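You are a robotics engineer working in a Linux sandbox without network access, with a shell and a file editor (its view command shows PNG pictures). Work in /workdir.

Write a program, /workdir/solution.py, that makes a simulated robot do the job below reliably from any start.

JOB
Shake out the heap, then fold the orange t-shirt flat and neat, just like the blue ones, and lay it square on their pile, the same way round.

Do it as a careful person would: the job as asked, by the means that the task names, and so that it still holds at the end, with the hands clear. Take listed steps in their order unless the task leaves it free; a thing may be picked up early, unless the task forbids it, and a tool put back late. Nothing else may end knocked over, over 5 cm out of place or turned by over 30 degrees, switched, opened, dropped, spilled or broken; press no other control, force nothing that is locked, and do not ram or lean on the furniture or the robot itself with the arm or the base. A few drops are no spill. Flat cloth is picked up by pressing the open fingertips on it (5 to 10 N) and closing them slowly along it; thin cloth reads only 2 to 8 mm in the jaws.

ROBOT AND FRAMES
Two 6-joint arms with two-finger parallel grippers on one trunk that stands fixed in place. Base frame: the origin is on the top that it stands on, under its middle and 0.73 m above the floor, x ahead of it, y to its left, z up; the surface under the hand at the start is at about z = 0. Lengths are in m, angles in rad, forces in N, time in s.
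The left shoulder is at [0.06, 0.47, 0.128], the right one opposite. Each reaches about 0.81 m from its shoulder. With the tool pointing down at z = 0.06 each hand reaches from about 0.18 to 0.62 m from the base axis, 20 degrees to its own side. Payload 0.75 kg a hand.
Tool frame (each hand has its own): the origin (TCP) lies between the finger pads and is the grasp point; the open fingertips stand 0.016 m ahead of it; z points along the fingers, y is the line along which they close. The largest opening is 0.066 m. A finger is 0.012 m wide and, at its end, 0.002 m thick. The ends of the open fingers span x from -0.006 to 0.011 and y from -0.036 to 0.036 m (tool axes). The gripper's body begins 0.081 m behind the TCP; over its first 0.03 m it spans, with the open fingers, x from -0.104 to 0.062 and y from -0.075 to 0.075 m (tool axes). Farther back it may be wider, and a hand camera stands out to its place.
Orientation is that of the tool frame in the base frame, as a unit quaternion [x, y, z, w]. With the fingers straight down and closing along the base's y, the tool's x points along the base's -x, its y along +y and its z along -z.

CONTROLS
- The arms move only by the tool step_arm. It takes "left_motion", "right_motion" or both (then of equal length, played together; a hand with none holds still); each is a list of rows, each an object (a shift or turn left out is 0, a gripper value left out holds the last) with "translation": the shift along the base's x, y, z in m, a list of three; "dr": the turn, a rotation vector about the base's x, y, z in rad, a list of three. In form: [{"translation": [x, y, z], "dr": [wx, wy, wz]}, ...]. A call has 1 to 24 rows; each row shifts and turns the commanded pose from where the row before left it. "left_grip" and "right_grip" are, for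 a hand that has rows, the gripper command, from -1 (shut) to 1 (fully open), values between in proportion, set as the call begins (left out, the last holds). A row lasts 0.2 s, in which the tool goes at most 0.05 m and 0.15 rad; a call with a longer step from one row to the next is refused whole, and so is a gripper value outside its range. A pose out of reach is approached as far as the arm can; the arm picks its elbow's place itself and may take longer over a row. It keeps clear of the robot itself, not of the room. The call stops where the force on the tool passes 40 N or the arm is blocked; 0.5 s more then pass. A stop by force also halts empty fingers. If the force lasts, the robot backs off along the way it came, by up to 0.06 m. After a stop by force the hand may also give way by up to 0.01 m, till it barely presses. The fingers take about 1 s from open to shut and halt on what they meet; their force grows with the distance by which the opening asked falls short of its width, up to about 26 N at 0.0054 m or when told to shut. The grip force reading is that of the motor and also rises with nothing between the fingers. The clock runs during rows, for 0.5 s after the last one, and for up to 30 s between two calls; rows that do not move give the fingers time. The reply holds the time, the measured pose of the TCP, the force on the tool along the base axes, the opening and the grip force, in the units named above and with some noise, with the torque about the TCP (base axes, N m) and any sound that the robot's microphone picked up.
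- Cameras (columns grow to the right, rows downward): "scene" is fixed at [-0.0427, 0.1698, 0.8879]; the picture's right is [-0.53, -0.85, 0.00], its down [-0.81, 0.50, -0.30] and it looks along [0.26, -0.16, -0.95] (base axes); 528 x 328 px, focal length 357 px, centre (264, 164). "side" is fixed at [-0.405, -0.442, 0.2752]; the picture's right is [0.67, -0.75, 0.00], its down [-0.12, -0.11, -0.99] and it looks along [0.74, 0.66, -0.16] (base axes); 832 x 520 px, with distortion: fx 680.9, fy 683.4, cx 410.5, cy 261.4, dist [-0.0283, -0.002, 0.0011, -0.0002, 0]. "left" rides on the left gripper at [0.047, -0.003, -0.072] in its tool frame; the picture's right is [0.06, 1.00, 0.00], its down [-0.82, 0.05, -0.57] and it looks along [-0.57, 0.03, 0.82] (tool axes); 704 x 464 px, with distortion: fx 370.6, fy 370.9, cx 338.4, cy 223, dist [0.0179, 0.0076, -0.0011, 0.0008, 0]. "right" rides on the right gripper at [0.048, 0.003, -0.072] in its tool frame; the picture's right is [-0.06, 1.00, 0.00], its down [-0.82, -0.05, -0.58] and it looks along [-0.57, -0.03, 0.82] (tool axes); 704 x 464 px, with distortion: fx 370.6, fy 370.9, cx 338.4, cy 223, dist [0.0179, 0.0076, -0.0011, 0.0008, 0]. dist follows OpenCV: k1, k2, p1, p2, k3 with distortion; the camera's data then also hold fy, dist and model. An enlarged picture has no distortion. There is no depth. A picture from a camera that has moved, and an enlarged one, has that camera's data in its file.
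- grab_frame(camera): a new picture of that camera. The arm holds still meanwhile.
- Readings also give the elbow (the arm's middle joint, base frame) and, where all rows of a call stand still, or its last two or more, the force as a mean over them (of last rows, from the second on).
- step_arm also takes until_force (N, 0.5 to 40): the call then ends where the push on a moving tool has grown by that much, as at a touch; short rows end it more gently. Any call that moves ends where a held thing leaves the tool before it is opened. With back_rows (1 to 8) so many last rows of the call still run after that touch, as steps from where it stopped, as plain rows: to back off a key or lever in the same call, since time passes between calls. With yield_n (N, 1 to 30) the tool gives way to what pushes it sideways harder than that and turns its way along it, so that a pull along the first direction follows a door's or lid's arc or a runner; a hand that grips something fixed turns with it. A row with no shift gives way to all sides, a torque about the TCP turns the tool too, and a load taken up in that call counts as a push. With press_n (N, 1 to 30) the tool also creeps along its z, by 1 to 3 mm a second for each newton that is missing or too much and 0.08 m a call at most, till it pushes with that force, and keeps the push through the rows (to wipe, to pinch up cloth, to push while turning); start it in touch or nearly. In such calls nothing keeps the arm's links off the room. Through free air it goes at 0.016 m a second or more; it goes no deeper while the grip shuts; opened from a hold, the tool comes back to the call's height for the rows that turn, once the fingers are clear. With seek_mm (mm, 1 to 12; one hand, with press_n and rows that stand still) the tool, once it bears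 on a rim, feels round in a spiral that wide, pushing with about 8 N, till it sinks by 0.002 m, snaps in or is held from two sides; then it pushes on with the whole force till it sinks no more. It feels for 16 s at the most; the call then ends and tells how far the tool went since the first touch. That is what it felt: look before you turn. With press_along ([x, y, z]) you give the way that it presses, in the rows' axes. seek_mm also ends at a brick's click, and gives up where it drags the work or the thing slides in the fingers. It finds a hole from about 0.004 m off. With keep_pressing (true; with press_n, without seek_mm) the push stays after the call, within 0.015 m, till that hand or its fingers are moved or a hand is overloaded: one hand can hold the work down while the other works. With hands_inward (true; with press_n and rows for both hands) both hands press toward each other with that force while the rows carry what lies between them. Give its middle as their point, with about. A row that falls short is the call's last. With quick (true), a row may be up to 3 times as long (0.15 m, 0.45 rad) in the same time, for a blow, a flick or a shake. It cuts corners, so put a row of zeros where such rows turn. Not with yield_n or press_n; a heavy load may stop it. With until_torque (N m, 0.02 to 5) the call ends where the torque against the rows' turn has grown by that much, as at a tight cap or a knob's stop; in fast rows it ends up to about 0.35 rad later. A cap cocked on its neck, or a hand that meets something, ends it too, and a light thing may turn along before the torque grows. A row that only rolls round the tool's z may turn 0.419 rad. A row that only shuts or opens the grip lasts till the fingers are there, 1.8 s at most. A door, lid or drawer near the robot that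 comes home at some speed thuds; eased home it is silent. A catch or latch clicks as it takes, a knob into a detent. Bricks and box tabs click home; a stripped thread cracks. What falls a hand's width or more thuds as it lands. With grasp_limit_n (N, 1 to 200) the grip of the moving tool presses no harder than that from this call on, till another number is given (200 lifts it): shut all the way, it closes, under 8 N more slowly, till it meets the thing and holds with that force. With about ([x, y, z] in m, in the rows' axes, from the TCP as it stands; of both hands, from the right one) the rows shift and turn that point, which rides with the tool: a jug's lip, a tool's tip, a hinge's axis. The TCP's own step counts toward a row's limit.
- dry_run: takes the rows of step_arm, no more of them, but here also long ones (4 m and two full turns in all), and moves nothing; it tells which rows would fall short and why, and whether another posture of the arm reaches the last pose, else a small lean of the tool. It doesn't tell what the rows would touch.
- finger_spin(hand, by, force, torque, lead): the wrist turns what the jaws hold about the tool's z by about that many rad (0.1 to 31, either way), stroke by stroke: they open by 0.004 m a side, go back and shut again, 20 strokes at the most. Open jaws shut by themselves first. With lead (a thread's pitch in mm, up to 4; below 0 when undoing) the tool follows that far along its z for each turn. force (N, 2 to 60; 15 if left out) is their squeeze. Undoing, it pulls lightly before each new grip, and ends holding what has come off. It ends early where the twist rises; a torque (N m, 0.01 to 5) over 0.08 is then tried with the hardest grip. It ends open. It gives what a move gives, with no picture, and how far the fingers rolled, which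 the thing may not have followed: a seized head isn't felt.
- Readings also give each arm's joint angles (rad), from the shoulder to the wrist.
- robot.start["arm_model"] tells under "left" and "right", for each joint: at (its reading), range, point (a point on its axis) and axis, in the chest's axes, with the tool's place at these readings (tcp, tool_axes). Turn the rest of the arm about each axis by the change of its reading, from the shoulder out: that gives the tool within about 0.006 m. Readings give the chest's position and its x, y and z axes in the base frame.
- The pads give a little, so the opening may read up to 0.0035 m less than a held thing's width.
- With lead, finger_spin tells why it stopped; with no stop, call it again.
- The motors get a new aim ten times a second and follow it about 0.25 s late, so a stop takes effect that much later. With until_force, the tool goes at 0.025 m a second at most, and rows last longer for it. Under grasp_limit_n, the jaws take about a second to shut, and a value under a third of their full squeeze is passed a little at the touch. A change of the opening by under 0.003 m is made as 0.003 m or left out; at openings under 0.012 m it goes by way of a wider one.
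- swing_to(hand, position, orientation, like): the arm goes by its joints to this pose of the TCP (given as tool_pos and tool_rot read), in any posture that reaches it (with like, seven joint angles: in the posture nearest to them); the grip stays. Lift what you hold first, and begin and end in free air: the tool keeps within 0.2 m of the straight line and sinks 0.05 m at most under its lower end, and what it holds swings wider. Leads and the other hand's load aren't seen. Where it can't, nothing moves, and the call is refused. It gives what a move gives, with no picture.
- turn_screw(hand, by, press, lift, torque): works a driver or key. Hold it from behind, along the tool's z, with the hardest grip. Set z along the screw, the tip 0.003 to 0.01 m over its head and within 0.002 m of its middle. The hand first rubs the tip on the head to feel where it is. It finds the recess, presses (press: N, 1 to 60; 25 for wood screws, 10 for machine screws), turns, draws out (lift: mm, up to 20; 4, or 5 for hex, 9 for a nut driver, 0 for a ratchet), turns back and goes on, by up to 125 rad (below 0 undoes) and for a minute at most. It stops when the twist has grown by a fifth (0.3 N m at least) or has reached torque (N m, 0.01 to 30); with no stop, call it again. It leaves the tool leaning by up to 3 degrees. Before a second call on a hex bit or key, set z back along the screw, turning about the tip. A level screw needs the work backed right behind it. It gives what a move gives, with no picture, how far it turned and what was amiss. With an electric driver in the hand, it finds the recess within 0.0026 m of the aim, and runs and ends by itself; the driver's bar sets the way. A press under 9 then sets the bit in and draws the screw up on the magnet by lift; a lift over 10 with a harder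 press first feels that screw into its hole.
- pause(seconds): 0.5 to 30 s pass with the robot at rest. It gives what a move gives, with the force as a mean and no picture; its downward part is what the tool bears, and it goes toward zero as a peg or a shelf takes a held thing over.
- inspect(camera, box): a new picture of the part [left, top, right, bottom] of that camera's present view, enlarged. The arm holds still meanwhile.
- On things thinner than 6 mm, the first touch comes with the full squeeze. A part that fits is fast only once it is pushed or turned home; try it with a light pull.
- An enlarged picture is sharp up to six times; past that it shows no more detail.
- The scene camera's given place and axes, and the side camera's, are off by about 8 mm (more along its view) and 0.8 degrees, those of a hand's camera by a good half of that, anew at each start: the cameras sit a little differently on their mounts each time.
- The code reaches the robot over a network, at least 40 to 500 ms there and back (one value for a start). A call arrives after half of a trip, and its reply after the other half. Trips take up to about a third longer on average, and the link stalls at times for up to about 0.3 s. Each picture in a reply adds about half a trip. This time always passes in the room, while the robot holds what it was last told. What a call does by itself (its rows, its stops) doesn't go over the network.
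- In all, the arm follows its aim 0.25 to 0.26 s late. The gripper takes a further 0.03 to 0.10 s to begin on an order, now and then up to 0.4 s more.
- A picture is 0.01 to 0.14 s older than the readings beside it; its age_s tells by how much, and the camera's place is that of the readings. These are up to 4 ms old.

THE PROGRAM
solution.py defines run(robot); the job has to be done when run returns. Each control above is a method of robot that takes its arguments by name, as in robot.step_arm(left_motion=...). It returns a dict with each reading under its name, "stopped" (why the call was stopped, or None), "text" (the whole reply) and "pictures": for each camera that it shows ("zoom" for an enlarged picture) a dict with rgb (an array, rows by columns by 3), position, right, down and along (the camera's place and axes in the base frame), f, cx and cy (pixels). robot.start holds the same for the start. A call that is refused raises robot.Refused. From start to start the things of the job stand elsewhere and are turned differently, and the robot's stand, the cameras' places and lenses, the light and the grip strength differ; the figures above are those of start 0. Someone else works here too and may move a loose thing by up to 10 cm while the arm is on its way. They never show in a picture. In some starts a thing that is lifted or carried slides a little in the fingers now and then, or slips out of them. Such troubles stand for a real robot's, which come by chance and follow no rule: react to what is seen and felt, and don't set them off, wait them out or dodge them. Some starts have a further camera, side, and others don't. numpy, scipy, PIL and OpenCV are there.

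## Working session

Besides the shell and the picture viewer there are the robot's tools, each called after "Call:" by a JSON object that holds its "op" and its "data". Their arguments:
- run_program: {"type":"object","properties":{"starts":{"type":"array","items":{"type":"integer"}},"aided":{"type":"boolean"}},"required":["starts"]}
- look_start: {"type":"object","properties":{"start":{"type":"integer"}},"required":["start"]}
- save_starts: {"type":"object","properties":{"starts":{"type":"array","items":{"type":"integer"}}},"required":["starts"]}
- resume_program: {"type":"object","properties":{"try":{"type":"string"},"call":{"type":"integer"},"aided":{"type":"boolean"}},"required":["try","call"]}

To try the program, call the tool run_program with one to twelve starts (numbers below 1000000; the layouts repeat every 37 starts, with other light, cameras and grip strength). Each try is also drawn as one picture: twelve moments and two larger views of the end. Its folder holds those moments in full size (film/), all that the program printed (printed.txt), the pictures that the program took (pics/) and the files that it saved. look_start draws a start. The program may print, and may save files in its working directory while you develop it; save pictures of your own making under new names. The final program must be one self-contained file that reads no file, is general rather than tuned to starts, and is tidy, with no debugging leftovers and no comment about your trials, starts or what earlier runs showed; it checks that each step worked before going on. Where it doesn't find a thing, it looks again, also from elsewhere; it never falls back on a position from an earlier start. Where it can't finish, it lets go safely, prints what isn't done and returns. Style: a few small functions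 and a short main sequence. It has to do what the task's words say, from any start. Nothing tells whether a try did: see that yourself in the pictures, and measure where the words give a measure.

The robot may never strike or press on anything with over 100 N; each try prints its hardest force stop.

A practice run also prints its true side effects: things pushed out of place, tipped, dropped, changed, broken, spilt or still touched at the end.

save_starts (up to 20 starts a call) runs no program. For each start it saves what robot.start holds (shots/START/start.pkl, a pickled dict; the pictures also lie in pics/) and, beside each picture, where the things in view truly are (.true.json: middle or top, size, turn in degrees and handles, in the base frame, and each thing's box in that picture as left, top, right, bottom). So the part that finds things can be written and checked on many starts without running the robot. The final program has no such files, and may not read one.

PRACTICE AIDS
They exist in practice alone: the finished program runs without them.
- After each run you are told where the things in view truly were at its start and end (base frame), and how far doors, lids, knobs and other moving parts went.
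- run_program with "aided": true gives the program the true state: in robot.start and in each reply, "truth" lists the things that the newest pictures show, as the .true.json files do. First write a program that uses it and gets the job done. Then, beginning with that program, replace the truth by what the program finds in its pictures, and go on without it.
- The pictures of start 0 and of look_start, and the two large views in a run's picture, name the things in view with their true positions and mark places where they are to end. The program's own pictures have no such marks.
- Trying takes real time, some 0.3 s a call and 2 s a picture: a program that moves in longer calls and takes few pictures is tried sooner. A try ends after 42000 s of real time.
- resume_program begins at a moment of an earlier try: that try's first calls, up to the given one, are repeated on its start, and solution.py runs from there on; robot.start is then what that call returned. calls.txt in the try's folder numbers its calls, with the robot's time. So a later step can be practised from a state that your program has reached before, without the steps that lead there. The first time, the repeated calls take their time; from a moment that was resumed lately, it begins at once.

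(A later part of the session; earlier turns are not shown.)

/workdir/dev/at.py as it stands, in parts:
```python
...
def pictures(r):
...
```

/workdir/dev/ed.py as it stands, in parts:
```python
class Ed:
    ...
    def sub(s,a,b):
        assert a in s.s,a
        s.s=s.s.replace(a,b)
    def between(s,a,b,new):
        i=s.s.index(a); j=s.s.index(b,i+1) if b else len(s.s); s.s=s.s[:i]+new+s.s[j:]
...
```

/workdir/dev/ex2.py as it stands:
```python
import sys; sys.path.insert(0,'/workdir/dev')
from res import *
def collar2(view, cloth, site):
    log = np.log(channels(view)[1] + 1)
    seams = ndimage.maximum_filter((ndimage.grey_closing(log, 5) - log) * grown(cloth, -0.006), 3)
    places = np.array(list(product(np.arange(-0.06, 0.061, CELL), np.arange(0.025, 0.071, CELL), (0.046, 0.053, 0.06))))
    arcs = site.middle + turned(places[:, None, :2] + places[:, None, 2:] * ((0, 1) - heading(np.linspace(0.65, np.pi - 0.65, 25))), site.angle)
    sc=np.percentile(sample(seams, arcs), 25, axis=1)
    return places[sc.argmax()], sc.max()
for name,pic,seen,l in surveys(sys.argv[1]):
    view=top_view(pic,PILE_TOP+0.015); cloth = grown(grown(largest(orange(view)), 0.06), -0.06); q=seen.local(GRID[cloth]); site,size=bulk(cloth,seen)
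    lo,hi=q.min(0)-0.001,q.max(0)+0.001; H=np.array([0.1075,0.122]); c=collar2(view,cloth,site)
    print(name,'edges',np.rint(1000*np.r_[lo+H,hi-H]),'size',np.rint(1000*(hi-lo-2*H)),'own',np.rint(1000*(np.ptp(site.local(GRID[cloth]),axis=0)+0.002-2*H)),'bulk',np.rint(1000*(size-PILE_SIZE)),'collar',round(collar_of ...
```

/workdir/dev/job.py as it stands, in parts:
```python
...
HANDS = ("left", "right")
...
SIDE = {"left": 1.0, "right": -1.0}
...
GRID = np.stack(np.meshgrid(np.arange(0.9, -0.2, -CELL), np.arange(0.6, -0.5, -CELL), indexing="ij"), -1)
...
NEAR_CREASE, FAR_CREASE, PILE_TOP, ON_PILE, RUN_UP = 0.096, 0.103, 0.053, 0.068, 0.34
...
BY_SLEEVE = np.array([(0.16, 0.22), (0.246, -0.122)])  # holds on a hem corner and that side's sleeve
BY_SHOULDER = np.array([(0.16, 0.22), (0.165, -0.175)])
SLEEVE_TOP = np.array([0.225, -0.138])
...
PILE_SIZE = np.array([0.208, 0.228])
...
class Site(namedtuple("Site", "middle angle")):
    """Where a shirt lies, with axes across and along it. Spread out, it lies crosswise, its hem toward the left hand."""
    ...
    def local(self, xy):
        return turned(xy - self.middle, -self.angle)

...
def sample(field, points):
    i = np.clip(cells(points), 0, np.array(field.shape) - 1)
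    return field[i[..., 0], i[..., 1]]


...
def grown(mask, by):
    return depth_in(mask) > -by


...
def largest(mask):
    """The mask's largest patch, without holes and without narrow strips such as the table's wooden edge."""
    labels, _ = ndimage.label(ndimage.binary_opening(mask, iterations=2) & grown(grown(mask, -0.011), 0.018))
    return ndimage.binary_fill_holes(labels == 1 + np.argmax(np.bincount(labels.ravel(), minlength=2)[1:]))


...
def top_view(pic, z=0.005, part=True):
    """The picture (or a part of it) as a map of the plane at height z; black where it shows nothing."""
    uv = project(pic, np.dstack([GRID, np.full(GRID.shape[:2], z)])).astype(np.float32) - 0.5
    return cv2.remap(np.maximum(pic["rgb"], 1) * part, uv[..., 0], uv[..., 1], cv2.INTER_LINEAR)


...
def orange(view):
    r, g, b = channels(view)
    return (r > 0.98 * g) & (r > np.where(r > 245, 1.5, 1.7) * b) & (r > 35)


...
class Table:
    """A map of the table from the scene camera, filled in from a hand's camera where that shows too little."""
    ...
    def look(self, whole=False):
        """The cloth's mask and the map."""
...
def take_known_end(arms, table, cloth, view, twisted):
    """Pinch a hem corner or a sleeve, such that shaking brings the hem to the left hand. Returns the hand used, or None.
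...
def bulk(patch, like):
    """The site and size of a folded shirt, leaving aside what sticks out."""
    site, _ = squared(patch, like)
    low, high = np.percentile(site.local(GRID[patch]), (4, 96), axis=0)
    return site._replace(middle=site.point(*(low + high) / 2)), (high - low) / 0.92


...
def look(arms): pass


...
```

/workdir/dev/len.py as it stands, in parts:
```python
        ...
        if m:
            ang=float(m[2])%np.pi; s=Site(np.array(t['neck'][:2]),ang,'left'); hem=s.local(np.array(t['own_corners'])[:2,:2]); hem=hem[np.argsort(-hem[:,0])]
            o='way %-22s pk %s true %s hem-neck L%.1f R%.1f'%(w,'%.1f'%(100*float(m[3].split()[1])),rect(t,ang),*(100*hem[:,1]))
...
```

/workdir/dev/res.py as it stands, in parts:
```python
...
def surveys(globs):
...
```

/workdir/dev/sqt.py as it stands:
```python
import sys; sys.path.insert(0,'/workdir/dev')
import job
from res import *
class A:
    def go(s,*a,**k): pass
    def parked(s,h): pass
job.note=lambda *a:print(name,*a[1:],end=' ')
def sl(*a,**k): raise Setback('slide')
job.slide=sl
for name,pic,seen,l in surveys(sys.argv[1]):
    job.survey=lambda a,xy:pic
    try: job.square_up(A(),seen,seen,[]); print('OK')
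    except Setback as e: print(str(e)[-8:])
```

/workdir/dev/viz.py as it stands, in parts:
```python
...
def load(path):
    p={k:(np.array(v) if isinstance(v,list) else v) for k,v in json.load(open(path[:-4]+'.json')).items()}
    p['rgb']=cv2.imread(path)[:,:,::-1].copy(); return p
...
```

```bash
cd /workdir && cat > /tmp/ff.py <<'E'
import glob,re,numpy as np,json
for r in sorted(glob.glob('runs/04[8-9]*')+glob.glob('runs/05*')):
    ctx=''
    for l in open(r+'/log.txt'):
        if l[0].isalpha(): ctx=l.split()[0]
        m=re.findall(r' [LR](\[.*?\]) F(\[.*?\])',l)
        if len(m)==2:
            (p,f),(q,g)=[[np.array(json.loads(x)) for x in k] for k in m]; u=(p-q)/np.linalg.norm(p-q)
            if f@u>11 and g@u<-11 and np.linalg.norm(p-q)<0.33 and np.linalg.norm(f+g)<9: print(r[5:],l.split()[0],ctx,p.round(2),q.round(2),f,g)
E
python3 /tmp/ff.py; grep -h -B1 BLUE runs/050_start{315,310,316}/log.txt | cut -c1-150; dev/lg2 050_302 84 130 200
```

```text
050_start302 196 SETBACK [0.23 0.08 0.14] [ 0.24 -0.13  0.15] [-0.3 23.1  5.1] [  2.6 -23.2   3.4]
   TRUTH {"centre": [0.159, -0.104, 0.036], "corners": [[0.085, -0.198, 0.006], [0.18, -0.227, 0.017], [0.213, -0.021, 0.01], [0.147, 0.023, 0.011]], 
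   BLUE [[0.506, 0.177, 0.043], 60.0]
--
   TRUTH {"centre": [0.195, -0.048, 0.006], "corners": [[0.078, -0.298, 0.006], [0.402, -0.233, -0.012], [0.426, 0.101, 0.013], [0.085, 0.227, 0.014]]
   BLUE [[0.506, 0.177, 0.04], 60.0]
--
   TRUTH {"centre": [0.195, -0.048, 0.006], "corners": [[0.078, -0.298, 0.006], [0.404, -0.231, -0.002], [0.425, 0.09, 0.002], [0.085, 0.227, 0.014]],
   BLUE [[0.506, 0.177, 0.043], 60.0]
--
   TRUTH {"centre": [0.195, -0.048, 0.006], "corners": [[0.078, -0.298, 0.006], [0.402, -0.233, -0.012], [0.425, 0.102, 0.002], [0.085, 0.227, 0.014]]
   BLUE [[0.509, 0.181, 0.043], 59.0]
--
   TRUTH {"centre": [0.23, -0.033, 0.036], "corners": [[0.156, -0.127, 0.006], [0.25, -0.156, 0.017], [0.283, 0.05, 0.01], [0.218, 0.093, 0.011]], "to
   BLUE [[0.558, 0.243, 0.043], 43.0]
--
   TRUTH {"centre": [0.559, 0.23, 0.069], "corners": [[0.56, 0.084, 0.063], [0.704, 0.212, 0.064], [0.527, 0.375, 0.059], [0.42, 0.244, 0.073]], "top_
   BLUE [[0.557, 0.243, 0.043], 43.0]
--
   TRUTH {"centre": [0.563, 0.244, 0.08], "corners": [[0.424, 0.246, 0.066], [0.578, 0.106, 0.069], [0.706, 0.245, 0.079], [0.521, 0.375, 0.114]], "to
   BLUE [[0.556, 0.243, 0.043], 44.0]
--
   TRUTH {"centre": [0.23, -0.033, 0.036], "corners": [[0.156, -0.127, 0.006], [0.25, -0.156, 0.017], [0.283, 0.05, 0.01], [0.218, 0.093, 0.011]], "to
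   BLUE [[0.57, 0.239, 0.043], 35.0]
--
   TRUTH {"centre": [0.567, 0.207, 0.081], "corners": [[0.44, 0.222, 0.12], [0.585, 0.074, 0.062], [0.691, 0.214, 0.071], [0.554, 0.347, 0.07]], "top_
   BLUE [[0.569, 0.239, 0.043], 34.0]
--
   TRUTH {"centre": [0.566, 0.207, 0.077], "corners": [[0.44, 0.228, 0.062], [0.584, 0.074, 0.061], [0.692, 0.213, 0.071], [0.56, 0.347, 0.074]], "top
   BLUE [[0.57, 0.239, 0.043], 34.0]
84 r=7 press_n=6 R[0.223,-0.145,0.019] F[2.6,1.4,13.8] q=-0.2 n=0 g=0.0659
85 r=6 press_n=6 R[0.218,-0.259,0.019] F[4.3,10.1,11.6] q=-0.1 n=0 g=0.0657
86 r=9 r=1.0 Q R[0.289,-0.435,0.193] F[-5.8,-0.9,-5.1] q=-0.0 n=0 g=0.066
strip [ 0.195 -0.103] 0.14 [0.224 0.488] fill 0.9
88 l=10 r=10 l=0.36 r=0.36 Q L[0.267,0.100,0.088] F[0.8,-1.0,3.9] q=0.9 n=0 g=0.0449 R[0.075,0.085,0.086] F[0.1,-14.7,-0.6] q=1.5 n=0 g=0.045
sight left [0.246 0.121] [ 0.002 -0.032] 0.009
sight right [0.079 0.105] [ 0.002 -0.008] 0.019
91 l=1 r=1 L[0.257,0.091,0.053] F[0.8,-0.3,3.7] q=0.8 n=0 g=0.0449 R[0.079,0.092,0.050] F[0.4,-5.8,1.6] q=1.5 n=0 g=0.045
92 l=7 r=7 press_n=6 L[0.256,0.089,0.022] F[1.5,0.0,10.0] q=0.8 n=0 g=0.0449 R[0.079,0.095,0.018] F[-1.3,3.9,11.7] q=1.5 n=1 g=0.0454
93 l=5 r=5 l=-1.0 r=-1.0 press_n=6 L[0.256,0.089,0.022] F[-0.9,2.6,8.6] q=0.8 n=24 g=0.0034 R[0.081,0.095,0.018] F[0.2,-2.2,8.8] q=1.5 n=13 g=0.0066
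94 l=8 r=8 L[0.231,0.268,0.074] F[7.8,-6.0,-4.3] q=0.5 n=24 g=0.0032 R[0.074,0.256,0.066] F[-0.2,-0.7,3.2] q=1.5 n=24 g=0.0049
95 l=2 r=2 L[0.231,0.269,0.073] F[7.5,-6.0,-3.5] q=0.5 n=24 g=0.0032 R[0.074,0.261,0.068] F[0.3,-24.5,0.1] q=1.5 n=24 g=0.0049
way [-0.031 -0.383] 0.03 0.281
97 l=14 r=14 L[0.251,-0.112,0.037] F[-4.6,8.7,3.6] q=1.2 n=24 g=0.0032 R[0.111,-0.104,0.045] F[1.9,1.6,4.3] q=0.8 n=24 g=0.0048
98 l=2 r=2 L[0.251,-0.114,0.036] F[-8.1,19.4,1.3] q=1.2 n=24 g=0.0032 R[0.108,-0.101,0.035] F[2.5,0.3,4.6] q=0.8 n=24 g=0.0048
99 l=12 r=12 l=0.06 r=0.06 Q L[0.292,0.384,0.194] F[7.5,-3.0,2.0] q=-0.0 n=0 g=0.0354 R[0.292,-0.425,0.200] F[-7.3,-0.3,-5.9] q=-0.0 n=0 g=0.0348
100 l=11 l=1.0 Q L[0.493,0.251,0.432] F[-6.7,2.5,-5.2] q=2.7 n=0 g=0.066
blue [0.58  0.214] [0.204 0.234]
102 l=2 l=1.0 Q L[0.544,0.246,0.429] F[-12.4,4.9,-12.0] q=2.7 n=0 g=0.066
blue [0.58  0.221] [0.203 0.23 ]
collar [np.float32(0.66),np.float32(1.77),np.float32(0.51),np.float32(0.63)]
104 l=14 Q L[0.648,0.200,0.167] F[2.2,-1.1,4.5] q=0.3 n=0 g=0.066
sight left [0.725 0.187] [-0.01   0.005] 0.004
106 l=3 Q L[0.660,0.201,0.120] F[-9.9,4.6,-0.3] q=0.3 n=0 g=0.066
sight left [0.725 0.187] [-0.011  0.007] 0.01
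108 l=8 Q L[0.564,0.322,0.122] F[7.1,-1.4,2.9] q=1.2 n=0 g=0.066
sight left [0.603 0.357] [-0.019  0.001] 0.016
110 l=6 Q L[0.278,0.417,0.199] F[5.6,-1.7,2.5] q=0.0 n=0 g=0.066
pile [0.567 0.221] 40.0 seen [0.58  0.221] 0.65
112 r=7 r=1.0 Q R[0.173,-0.041,0.099] F[0.9,1.6,4.6] q=0.9 n=0 g=0.0658
113 r=1 R[0.172,-0.04,0.061] F[1.4,3.2,3.9] q=0.9 n=0 g=0.0658
114 r=7 press_n=6 R[0.172,-0.038,0.020] F[1.0,3.8,13.2] q=0.9 n=0 g=0.066
115 r=13 press_n=6 R[0.240,-0.050,0.021] F[-6.9,-11.4,8.7] q=-1.1 n=0 g=0.0653
116 r=13 r=1.0 Q R[0.298,-0.427,0.192] F[6.2,1.0,-0.2] q=-0.0 n=0 g=0.0658
118 r=7 r=1.0 Q R[0.240,-0.061,0.094] F[1.2,1.9,4.3] q=0.1 n=0 g=0.0658
119 r=1 R[0.241,-0.059,0.057] F[1.9,2.6,4.2] q=0.1 n=0 g=0.0658
120 r=7 press_n=6 R[0.242,-0.057,0.021] F[1.0,3.3,10.8] q=0.1 n=0 g=0.0658
121 r=2 press_n=6 R[0.242,-0.055,0.022] F[-5.2,-12.1,6.1] q=-0.1 n=0 g=0.0657
122 r=10 r=1.0 Q R[0.299,-0.427,0.193] F[7.1,1.2,2.6] q=-0.0 n=0 g=0.0658
124 r=7 r=1.0 Q R[0.247,-0.055,0.096] F[1.3,2.6,4.6] q=0.0 n=0 g=0.0658
125 r=1 R[0.246,-0.055,0.058] F[1.8,2.3,4.7] q=0.0 n=0 g=0.0658
126 r=7 press_n=6 R[0.246,-0.054,0.022] F[1.5,1.1,10.8] q=0.0 n=0 g=0.0658
127 r=2 press_n=6 R[0.246,-0.054,0.022] F[-2.3,-5.2,9.1] q=-0.1 n=0 g=0.0657
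128 r=10 r=1.0 Q R[0.298,-0.427,0.194] F[6.8,0.6,0.5] q=-0.0 n=0 g=0.0658
packet [ 0.239 -0.042] 1.663 [0.244 0.255] fill 0.87
SETBACK the shirt is not folded to the size of the others
130 l=7 r=7 l=0.06 r=0.06 Q L[0.292,0.387,0.204] F[1.1,0.2,3.1] q=0.0 n=0 g=0.035 R[0.297,-0.431,0.197] F[6.4,1.5,4.5] q=-0.0 n=0 g=0.0348
```

```bash
cd /workdir && head -3 dev/stage.py dev/half.py dev/ex2.py; cat dev/stage.py | sed -n 2,40p; timeout 100 python3 dev/ex2.py '050*'
```

```text
==> dev/stage.py <==
"""stage.py GLOB: strip, packet, scoop and first survey of each landing, one to a column"""
import sys,re,glob,json; sys.path.insert(0,'/workdir/dev')
import viz

==> dev/half.py <==
"""half.py GLOB: strip, drawn-back strip and the packet, as maps"""
import sys,re,glob,json; sys.path.insert(0,'/workdir/dev')
import viz

==> dev/ex2.py <==
import sys; sys.path.insert(0,'/workdir/dev')
from res import *
def collar2(view, cloth, site):
import sys,re,glob,json; sys.path.insert(0,'/workdir/dev')
import viz
from at import pictures
from job import *
W=int(sys.argv[2]) if len(sys.argv)>2 else 200
def crop(f,mid,ang,z,hw,hl):
    pic=viz.load(f); a,b=np.meshgrid(np.linspace(-hw,hw,W),np.linspace(-hl,hl,int(W*hl/hw))); xy=mid+turned(np.dstack([a,-b]),ang)
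    uv=project(pic,np.dstack([xy,np.full(a.shape,z)])).astype('f4')-0.5
    return cv2.remap(pic['rgb'][:,:,::-1].copy(),uv[...,0],uv[...,1],cv2.INTER_CUBIC)
cols=[]
for r in sorted(sum([glob.glob('/workdir/runs/'+g) for g in sys.argv[1].split(',')],[])):
    name=r.split('/')[-1]; P=pictures(name); col=[]; last={}
    for l in open(r+'/log.txt'):
        m=re.match(r'(\d+) grab_frame camera=(\w+)',l)
        if m: last[m[2]]=P[int(m[1])][0]
        if l.startswith('fit') and 'far' in l: left=np.cos(json.loads(re.search(r'\[.*?\]',l)[0])[2])>0
        m=re.match(r'(strip|packet) \[(.*?)\] (\S+)',l)
        if m:
            mid,ang=np.array(m[2].split(),float),float(m[3])+np.pi*left
            col=[crop(last['scene'],mid,ang,0.01,0.15,0.27)] if m[1]=='strip' else col[:1]+[crop(last['scene'],mid,ang,0.01,0.15,0.15)]
        m=re.match(r'pile .* seen \[(.*?)\] (\S+)',l)
        if m: seen=np.array(m[1].split(),float),float(m[2])
        if l.startswith('result') and len(col)==2:
            o=np.vstack(col+[crop(last['left'],*seen,0.068,0.15,0.15)]); cv2.putText(o,name[9:],(2,16),0,0.6,(0,255,255),2); cols.append(o); col=[]
cv2.imwrite('/workdir/pics/m0.png',np.hstack(cols))Traceback (most recent call last):
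  File "/workdir/dev/ex2.py", line 13, in <module>
    print(name,'edges',np.rint(1000*np.r_[lo+H,hi-H]),'size',np.rint(1000*(hi-lo-2*H)),'own',np.rint(1000*(np.ptp(site.local(GRID[cloth]),axis=0)+0.002-2*H)),'bulk',np.rint(1000*(size-PILE_SIZE)),'collar',round(collar_offset(view,cloth,site),3),c[0],round(float(c[1]),3))
                                                                                                                                                                                                                   ~~~~~~~~~~~~~^^^^^^^^^^^^^^^^^
TypeError: collar_offset() takes 2 positional arguments but 3 were given
```

```bash
cd /workdir && cat > /tmp/tc.py <<'E'
"""true rectangle of the orange shirt in the blue's axes at each result"""
import sys,glob,re,json; sys.path.insert(0,'/workdir/dev')
from job import *
for r in sorted(glob.glob('runs/'+sys.argv[1])):
    L=open(r+'/log.txt').readlines()
    for i,l in enumerate(L):
        if 'TRUTH' in l: T=json.loads(l[l.index('{'):])
        if 'BLUE' in l: B=json.loads(l.strip()[5:])
        if l.startswith('result'):
            s=Site(np.array(B[0][:2]),np.radians(B[1])); C=s.local(np.array(T['corners'])[:,:2]); nx=[x for x in L[i+1:i+9] if x[0].isalpha()]
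            print(r[-3:],'true mid',np.rint(1000*s.local(np.array(T['centre'][:2]))),'lo/hi',np.rint(1000*(C.min(0)+(0.1075,0.122))),np.rint(1000*(C.max(0)-(0.1075,0.122))),{k:T[k] for k in T if k not in('centre','corners','top_edge','own_corners')} if len(sys.argv)>2 else '',re.sub(' +',' ',l[7:60]),'ACC' if any('ACC' in x for x in nx) else '')
E
python3 /tmp/tc.py '050*'; grep TRUTH runs/050_start321/log.txt | tail -1; timeout 200 python3 dev/stage.py '050*' 140
```

```text
298 true mid [3. 5.] lo/hi [-4.  8.] [ 11. -10.]  [0.005 0.008] -0.14 [0.223 0.22 ] edge 0.020 blue 0.0 
298 true mid [0. 1.] lo/hi [-5.  7.] [  9. -16.]  [0.003 0.002] -0.11 [0.22 0.217] edge 0.014 blue 0.0 ACC
300 true mid [12.  1.] lo/hi [11. 10.] [16. -6.]  [0.013 0.003] -0.05 [0.215 0.226] edge 0.019 blue 0.0 
300 true mid [ 1. -2.] lo/hi [ 0. 17.] [ 10. -13.]  [0. 0.002] -0.03 [0.222 0.222] edge 0.009 blue 0.0 ACC
300 true mid [ 8. -2.] lo/hi [ 4. 15.] [ 14. -18.]  [0.007 0.002] -0.03 [0.216 0.214] edge 0.013 blue 0.0 ACC
306 true mid [ 9. -2.] lo/hi [13. 19.] [13. -9.]  [ 0.011 -0.002] 0.13 [0.201 0.217] edge 0.021 blue 0. 
306 true mid [-1.  4.] lo/hi [14. 30.] [ 4. -4.]  [0.001 0.006] 0.09 [0.201 0.218] edge 0.015 blue 0.00 ACC
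310 true mid [ -7. -11.] lo/hi [ 1. -1.] [-21.  -5.]  [-0.007 -0.01 ] 0.02 [0.212 0.239] edge 0.017 blue 0. 
310 true mid [-4. -4.] lo/hi [7. 8.] [  0. -26.]  [-0.004 -0.004] 0.04 [0.214 0.238] edge 0.011 blue 0. 
310 true mid [18.  2.] lo/hi [29. 17.] [  7. -13.]  [0.018 0.004] 0.03 [0.213 0.234] edge 0.022 blue 0.00 
310 true mid [11.  3.] lo/hi [24. 15.] [  7. -18.]  [0.01 0.005] 0.05 [0.21 0.231] edge 0.013 blue 0.00 
314 true mid [27. 13.] lo/hi [21. 18.] [ 37. -15.]  [0.027 0.014] -0.14 [0.205 0.222] edge 0.035 blue 0.0 
314 true mid [ 4. -1.] lo/hi [15. 10.] [ -0. -25.]  [0.003 0. ] 0.0 [0.205 0.224] edge 0.005 blue 0.000 ACC
315 true mid [23.  8.] lo/hi [18.  4.] [ 26. -10.]  [0.023 0.009] -0.13 [0.201 0.216] edge 0.033 blue 0.0 
316 true mid [  5. -11.] lo/hi [11. -9.] [18. -7.]  [ 0.006 -0.006] 0.23 [0.197 0.225] edge 0.023 blue 0. 
316 true mid [-4.  1.] lo/hi [13. 18.] [ -5. -11.]  [-0.002 0.004] 0.06 [0.201 0.22 ] edge 0.011 blue 0. ACC
320 true mid [-10.   6.] lo/hi [-13.  14.] [-4. -3.]  [-0.006 0.011] -0.05 [0.221 0.222] edge 0.016 blue 0 
320 true mid [-5. -1.] lo/hi [-13.   7.] [-1. -2.]  [-0.001 0.004] -0.08 [0.218 0.219] edge 0.013 blue 0 ACC
320 true mid [ 2. -3.] lo/hi [-5. 19.] [ -3. -13.]  [-0.003 0.001] -0.06 [0.206 0.216] edge 0.010 blue 0 ACC
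321 true mid [ 6. 14.] lo/hi [14. 28.] [ 8. 12.]  [0.008 0.014] 0.06 [0.21 0.216] edge 0.022 blue 0.00 
321 true mid [-4. -1.] lo/hi [ 8. 13.] [ 3. -9.]  [-0.001 0. ] 0.08 [0.208 0.217] edge 0.010 blue 0. ACC
321 true mid [-2.  2.] lo/hi [ 8. 19.] [-14.  -6.]  [0. 0.005] -0.02 [0.2 0.219] edge 0.010 blue 0.0 ACC
329 true mid [-4. 13.] lo/hi [-18.  17.] [4. 5.]  [-0.006 0.015] -0.08 [0.221 0.222] edge 0.022 blue 0 
329 true mid [-1.  3.] lo/hi [-18.   7.] [ 8. -4.]  [-0.002 0.007] -0.13 [0.219 0.222] edge 0.017 blue 0 
329 true mid [-0.  4.] lo/hi [-18.   7.] [ 7. -4.]  [-0.001 0.006] -0.11 [0.217 0.221] edge 0.015 blue 0 ACC
   TRUTH {"centre": [0.501, 0.178, 0.072], "corners": [[0.361, 0.193, 0.07], [0.509, 0.04, 0.07], [0.643, 0.179, 0.068], [0.482, 0.321, 0.078]], "top_z": 0.098, "own_corners": [[0.414, 0.213, 0.055], [0.468, 0.286, 0.057], [0.503, 0.174, 0.058], [0.441, 0.166, 0.083]], "lies_open": 0.26, "neck": [0.423, 0.269, 0.052]}
```

View /workdir/pics/m0.png

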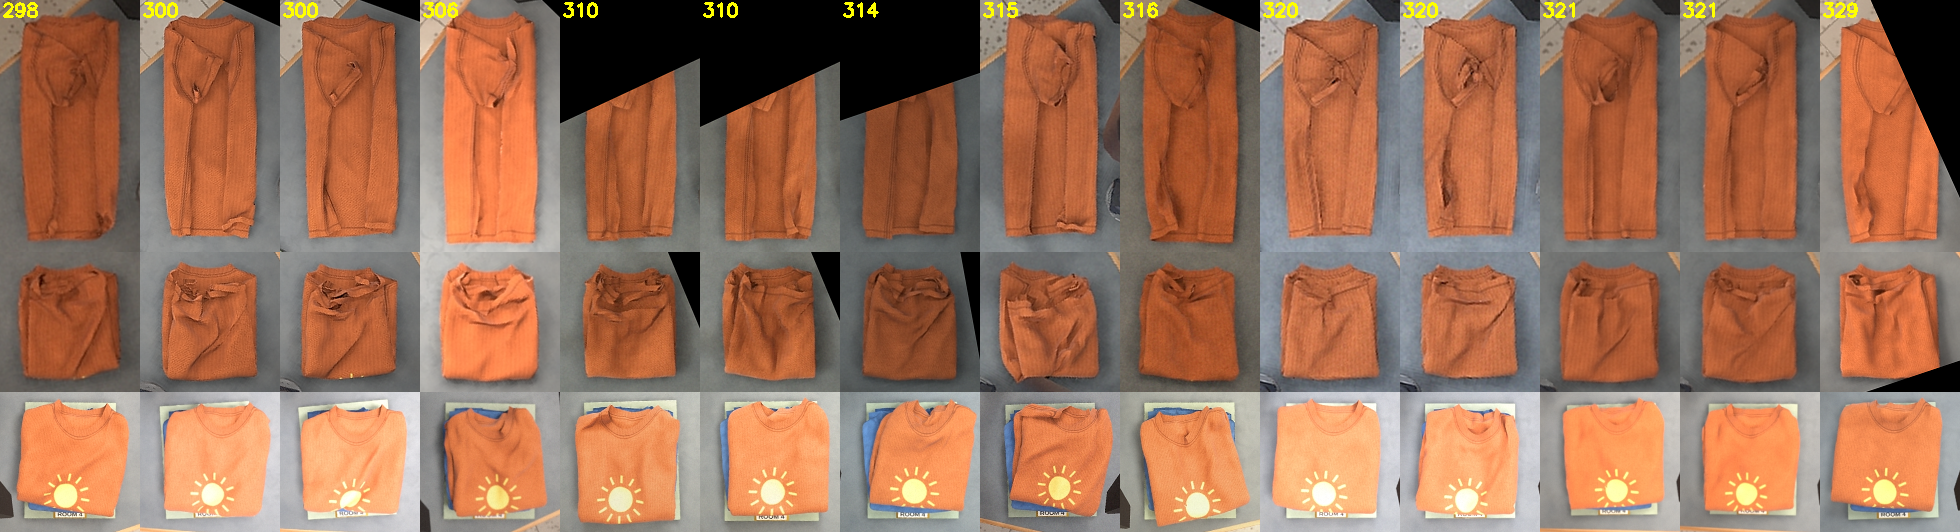

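```bash
cd /workdir && cat > dev/ex2.py <<'E'
"""ex2.py GLOB: full extents of each result against the blue shirt's true size (mm)"""
import sys; sys.path.insert(0,'/workdir/dev')
from res import *
H=np.array([0.215,0.244])/2
for name,pic,seen,l in surveys(sys.argv[1]):
    view=top_view(pic,ON_PILE); cloth=grown(grown(largest(orange(view)),0.06),-0.06); site,size=bulk(cloth,seen)
    q=seen.local(GRID[cloth]); lo,hi=q.min(0)-0.001,q.max(0)+0.001
    print(name,'edges',np.rint(1000*np.r_[lo+H,hi-H]),'size',np.rint(1000*(hi-lo-2*H)),'own',np.rint(1000*(np.ptp(site.local(GRID[cloth]),axis=0)+0.002-2*H)),'bulk',np.rint(1000*(size-PILE_SIZE)),l[l.index('edge'):][:10])
E
timeout 200 python3 dev/ex2.py '050*'
```

```text
050_298#204 edges [-8.  3. 20. 12.] size [29.  8.] own [21. -1.] bulk [15. -8.] edge 0.020
050_298#214 edges [-8.  2. 12.  2.] size [19. -0.] own [17. -6.] bulk [ 12. -11.] edge 0.014
050_300#184 edges [ 8.  4. 23.  3.] size [15. -1.] own [12.  1.] bulk [ 7. -2.] edge 0.019
050_300#194 edges [-9.  6. 10.  3.] size [19. -3.] own [17. -2.] bulk [14. -6.] edge 0.009
050_300#381 edges [ 1. 11. 15. -3.] size [ 14. -14.] own [ 13. -12.] bulk [  8. -14.] edge 0.013
050_306#173 edges [ 8.  4. 16. -4.] size [ 8. -8.] own [-4. -9.] bulk [ -7. -11.] edge 0.021
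050_306#183 edges [ 2. 15.  8.  4.] size [  6. -11.] own [-4. -7.] bulk [ -7. -10.] edge 0.015
050_310#172 edges [-12. -12.   0.   0.] size [12. 13.] own [12. 13.] bulk [ 4. 11.] edge 0.017
050_310#182 edges [-10.  -6.   0.  10.] size [10. 15.] own [11. 12.] bulk [ 6. 10.] edge 0.011
050_310#381 edges [16.  5. 21. 13.] size [5. 8.] own [9. 5.] bulk [5. 6.] edge 0.022
050_310#391 edges [ 8.  5. 12. 12.] size [4. 7.] own [5. 1.] bulk [2. 3.] edge 0.013
050_314#285 edges [20. 17. 35. 10.] size [16. -7.] own [ 0. -3.] bulk [-3. -6.] edge 0.035
050_314#295 edges [2. 6. 3. 3.] size [ 2. -3.] own [ 2. -3.] bulk [-3. -4.] edge 0.005
050_315#350 edges [20.  4. 29.  4.] size [ 9. -0.] own [ 3. -8.] bulk [ -7. -12.] edge 0.033
050_316#195 edges [ -1. -18.  21.  -2.] size [23. 16.] own [-6. -2.] bulk [-11.  -3.] edge 0.023
050_316#205 edges [-1.  6.  3.  3.] size [ 4. -4.] own [-5. -8.] bulk [-7. -8.] edge 0.011
050_320#156 edges [-17.  10.   1.  11.] size [18.  1.] own [14. -3.] bulk [13. -6.] edge 0.016
050_320#166 edges [-15.   3.   5.   5.] size [20.  2.] own [15. -5.] bulk [10. -9.] edge 0.013
050_320#349 edges [-9.  8. -3.  0.] size [ 7. -7.] own [ 1. -9.] bulk [ -2. -12.] edge 0.010
050_321#177 edges [ 5. 20. 10. 14.] size [ 5. -5.] own [  6. -13.] bulk [  2. -12.] edge 0.022
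050_321#187 edges [ 0.  7.  3. -2.] size [ 3. -9.] own [  4. -15.] bulk [ -0. -11.] edge 0.010
050_321#392 edges [ 3. 14.  0.  2.] size [ -3. -12.] own [ -3. -13.] bulk [-8. -9.] edge 0.010
050_329#243 edges [-20.  16.   5.  12.] size [25. -4.] own [13. -6.] bulk [13. -6.] edge 0.022
050_329#253 edges [-19.   6.   6.   4.] size [26. -2.] own [12. -9.] bulk [11. -6.] edge 0.017
050_329#263 edges [-18.   6.   6.   2.] size [24. -4.] own [13. -9.] bulk [ 9. -7.] edge 0.015
```

```bash
cd /workdir && cat > /tmp/e3.py <<'E'
from ed import Ed
with Ed() as e:
    e.sub('(sample(self.room, xy) > 0.022)','(sample(self.room, xy) > 0.03)')
    e.sub('''for i in range(1, 6)] for h in spots}, 0)
                break
''','''for i in range(1, 6)] for h in spots}, 0)
                if all(self.now[h + "_gripper_force"] > 8 for h in spots):
                    break
''')
    e.sub('def take(self, spots, cloth, gap=0.036, least=0.0004)','def take(self, spots, cloth, gap=0.036, least=0.001)')
    e.sub('(0.22, 0.1 * SIDE[h])','(0.22, 0.14 * SIDE[h])')
    e.between('    first, second = [("left", BY_SLEEVE[0])','        trouble, spot = min((open_hold','''    hem, shoulder = BY_SHOULDER
    for hand, hold, most in twisted * [("right", SLEEVE_TOP, 0.5)] + [("left", hem, 0.2), ("right", shoulder, 0.25), ("left", hem, 0.8)]:
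''')
    e.sub('Pinch a hem corner or a sleeve, such','Pinch a hem corner or a shoulder, such')
    e.sub('norm(site.local(GRID[sun].mean(0)) - (0, -0.072))','norm((site.local(GRID[sun].mean(0)) - (0, -0.068)) * (1, 0.6))')
    e.sub('enumerate((0.016, 0.02, 0.023))','enumerate((0.018, 0.02, 0.022))')
    e.sub('= 0.096, 0.103,','= 0.093, 0.101,')
    e.sub('np.array([0.208, 0.228])','np.array([0.206, 0.228])')
    e.sub('abs(size - PILE_SIZE) < 0.02)','abs(size - PILE_SIZE) < 0.019)')
E
PYTHONPATH=dev python3 /tmp/e3.py; timeout 300 python3 dev/sqt.py '050*' | awk '{print $1,$(NF-1),$NF}' | tr '\n' ';'; cat /tmp/tr0.py /tmp/cmp.py; cat > /tmp/o.py <<'E'
import sys; sys.path.insert(0,'/workdir/dev')
import viz,job
from job import *
from at import pictures
job.note=lambda *a:a[0]!='site' and print('  ',*a)
class R:
    def grab_frame(s,camera): return {'pictures':{camera:viz.load(P[s.n][0])}}
class A:
    robot=R(); offset={h:np.zeros(2) for h in HANDS}
    def holds(s,h): return True
    def take(s,*a): return True
for name,ns in(('050_start327',(33,54,75,96,117)),('050_start300',(33,)),('050_start315',(60,))):
    P=pictures(name); a=A(); a.robot.n=2; t=Table(a)
    for n in ns: a.robot.n=n; print(name,n,take_known_end(a,t,*t.look(),False))
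E
timeout 300 python3 /tmp/o.py
```

```text
050_298#204 0.004 slide;050_298#214 0.004 slide;050_300#184 0.005 slide;050_300#194 0.007 OK;050_300#381 0.005 OK;050_306#173 0.005 slide;050_306#183 0.007 OK;050_310#172 0.016 OK;050_310#182 not neat;050_310#381 0.016 slide;050_310#391 not neat;050_314#285 0.008 slide;050_314#295 0.009 OK;050_315#350 not neat;050_316#195 0.012 slide;050_316#205 0.010 OK;050_320#156 0.004 OK;050_320#166 0.002 OK;050_320#349 0.001 OK;050_321#177 0.002 slide;050_321#187 0.004 OK;050_321#392 0.008 OK;050_329#243 0.004 slide;050_329#253 0.007 slide;050_329#263 0.006 slide;import sys,pickle; sys.path.insert(0,'/workdir/dev'); out=sys.argv[1]; sys.argv=sys.argv[:1]
import fake,job,numpy as np
R={}
for n in (22,0):
    f=fake.Fake(n); f.variant=0; log=[]; job.note=lambda *a:log.append(' '.join(map(str,a))); job.run(f); R[n]=f.trace,log
pickle.dump(R,open(out,'wb'))
import pickle,numpy as np,sys
A=pickle.load(open(sys.argv[1],'rb'));B=pickle.load(open(sys.argv[2],'rb'))
for n in A:
  for h in A[n][0]:
    a,b=np.array(A[n][0][h]),np.array(B[n][0][h]); m=min(len(a),len(b)); print(n,h,len(a),len(b),abs(a[:m]-b[:m]).max(),abs(a[-m:]-b[-m:]).max())
print('\n'.join(l[:110] for l in B[22][1] if not l.startswith(('sight','crease'))))
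   end left False 0.5 0.614 [ 0.388 -0.076]
   end right False 0.5 0.429 [ 0.054 -0.224]
   end left False 0.5 0.614 [ 0.388 -0.076]
050_start327 33 left
   end left False 0.34 0.692 [ 0.38  -0.068]
   end right False 0.34 0.419 [ 0.068 -0.228]
   end left False 0.34 0.692 [ 0.38  -0.068]
050_start327 54 left
   end left False 0.28 0.789 [ 0.35  -0.188]
   end right False 0.28 0.43 [ 0.086 -0.228]
   end left False 0.28 0.789 [ 0.35  -0.188]
050_start327 75 left
   end left False 0.22 0.836 [ 0.35  -0.188]
   end right False 0.22 0.453 [ 0.084 -0.232]
   end left False 0.22 0.836 [ 0.35  -0.188]
050_start327 96 None
   end left False 0.25 0.85 [ 0.35  -0.188]
   end right False 0.25 0.443 [ 0.08 -0.23]
   end left False 0.25 0.85 [ 0.35  -0.188]
050_start327 117 None
   end left False 0.09 0.169 [0.424 0.058]
050_start300 33 left
   end left False 0.21 0.24 [0.426 0.046]
   end right False 0.21 0.474 [0.15  0.124]
   end left False 0.21 0.24 [0.426 0.046]
050_start315 60 left
```

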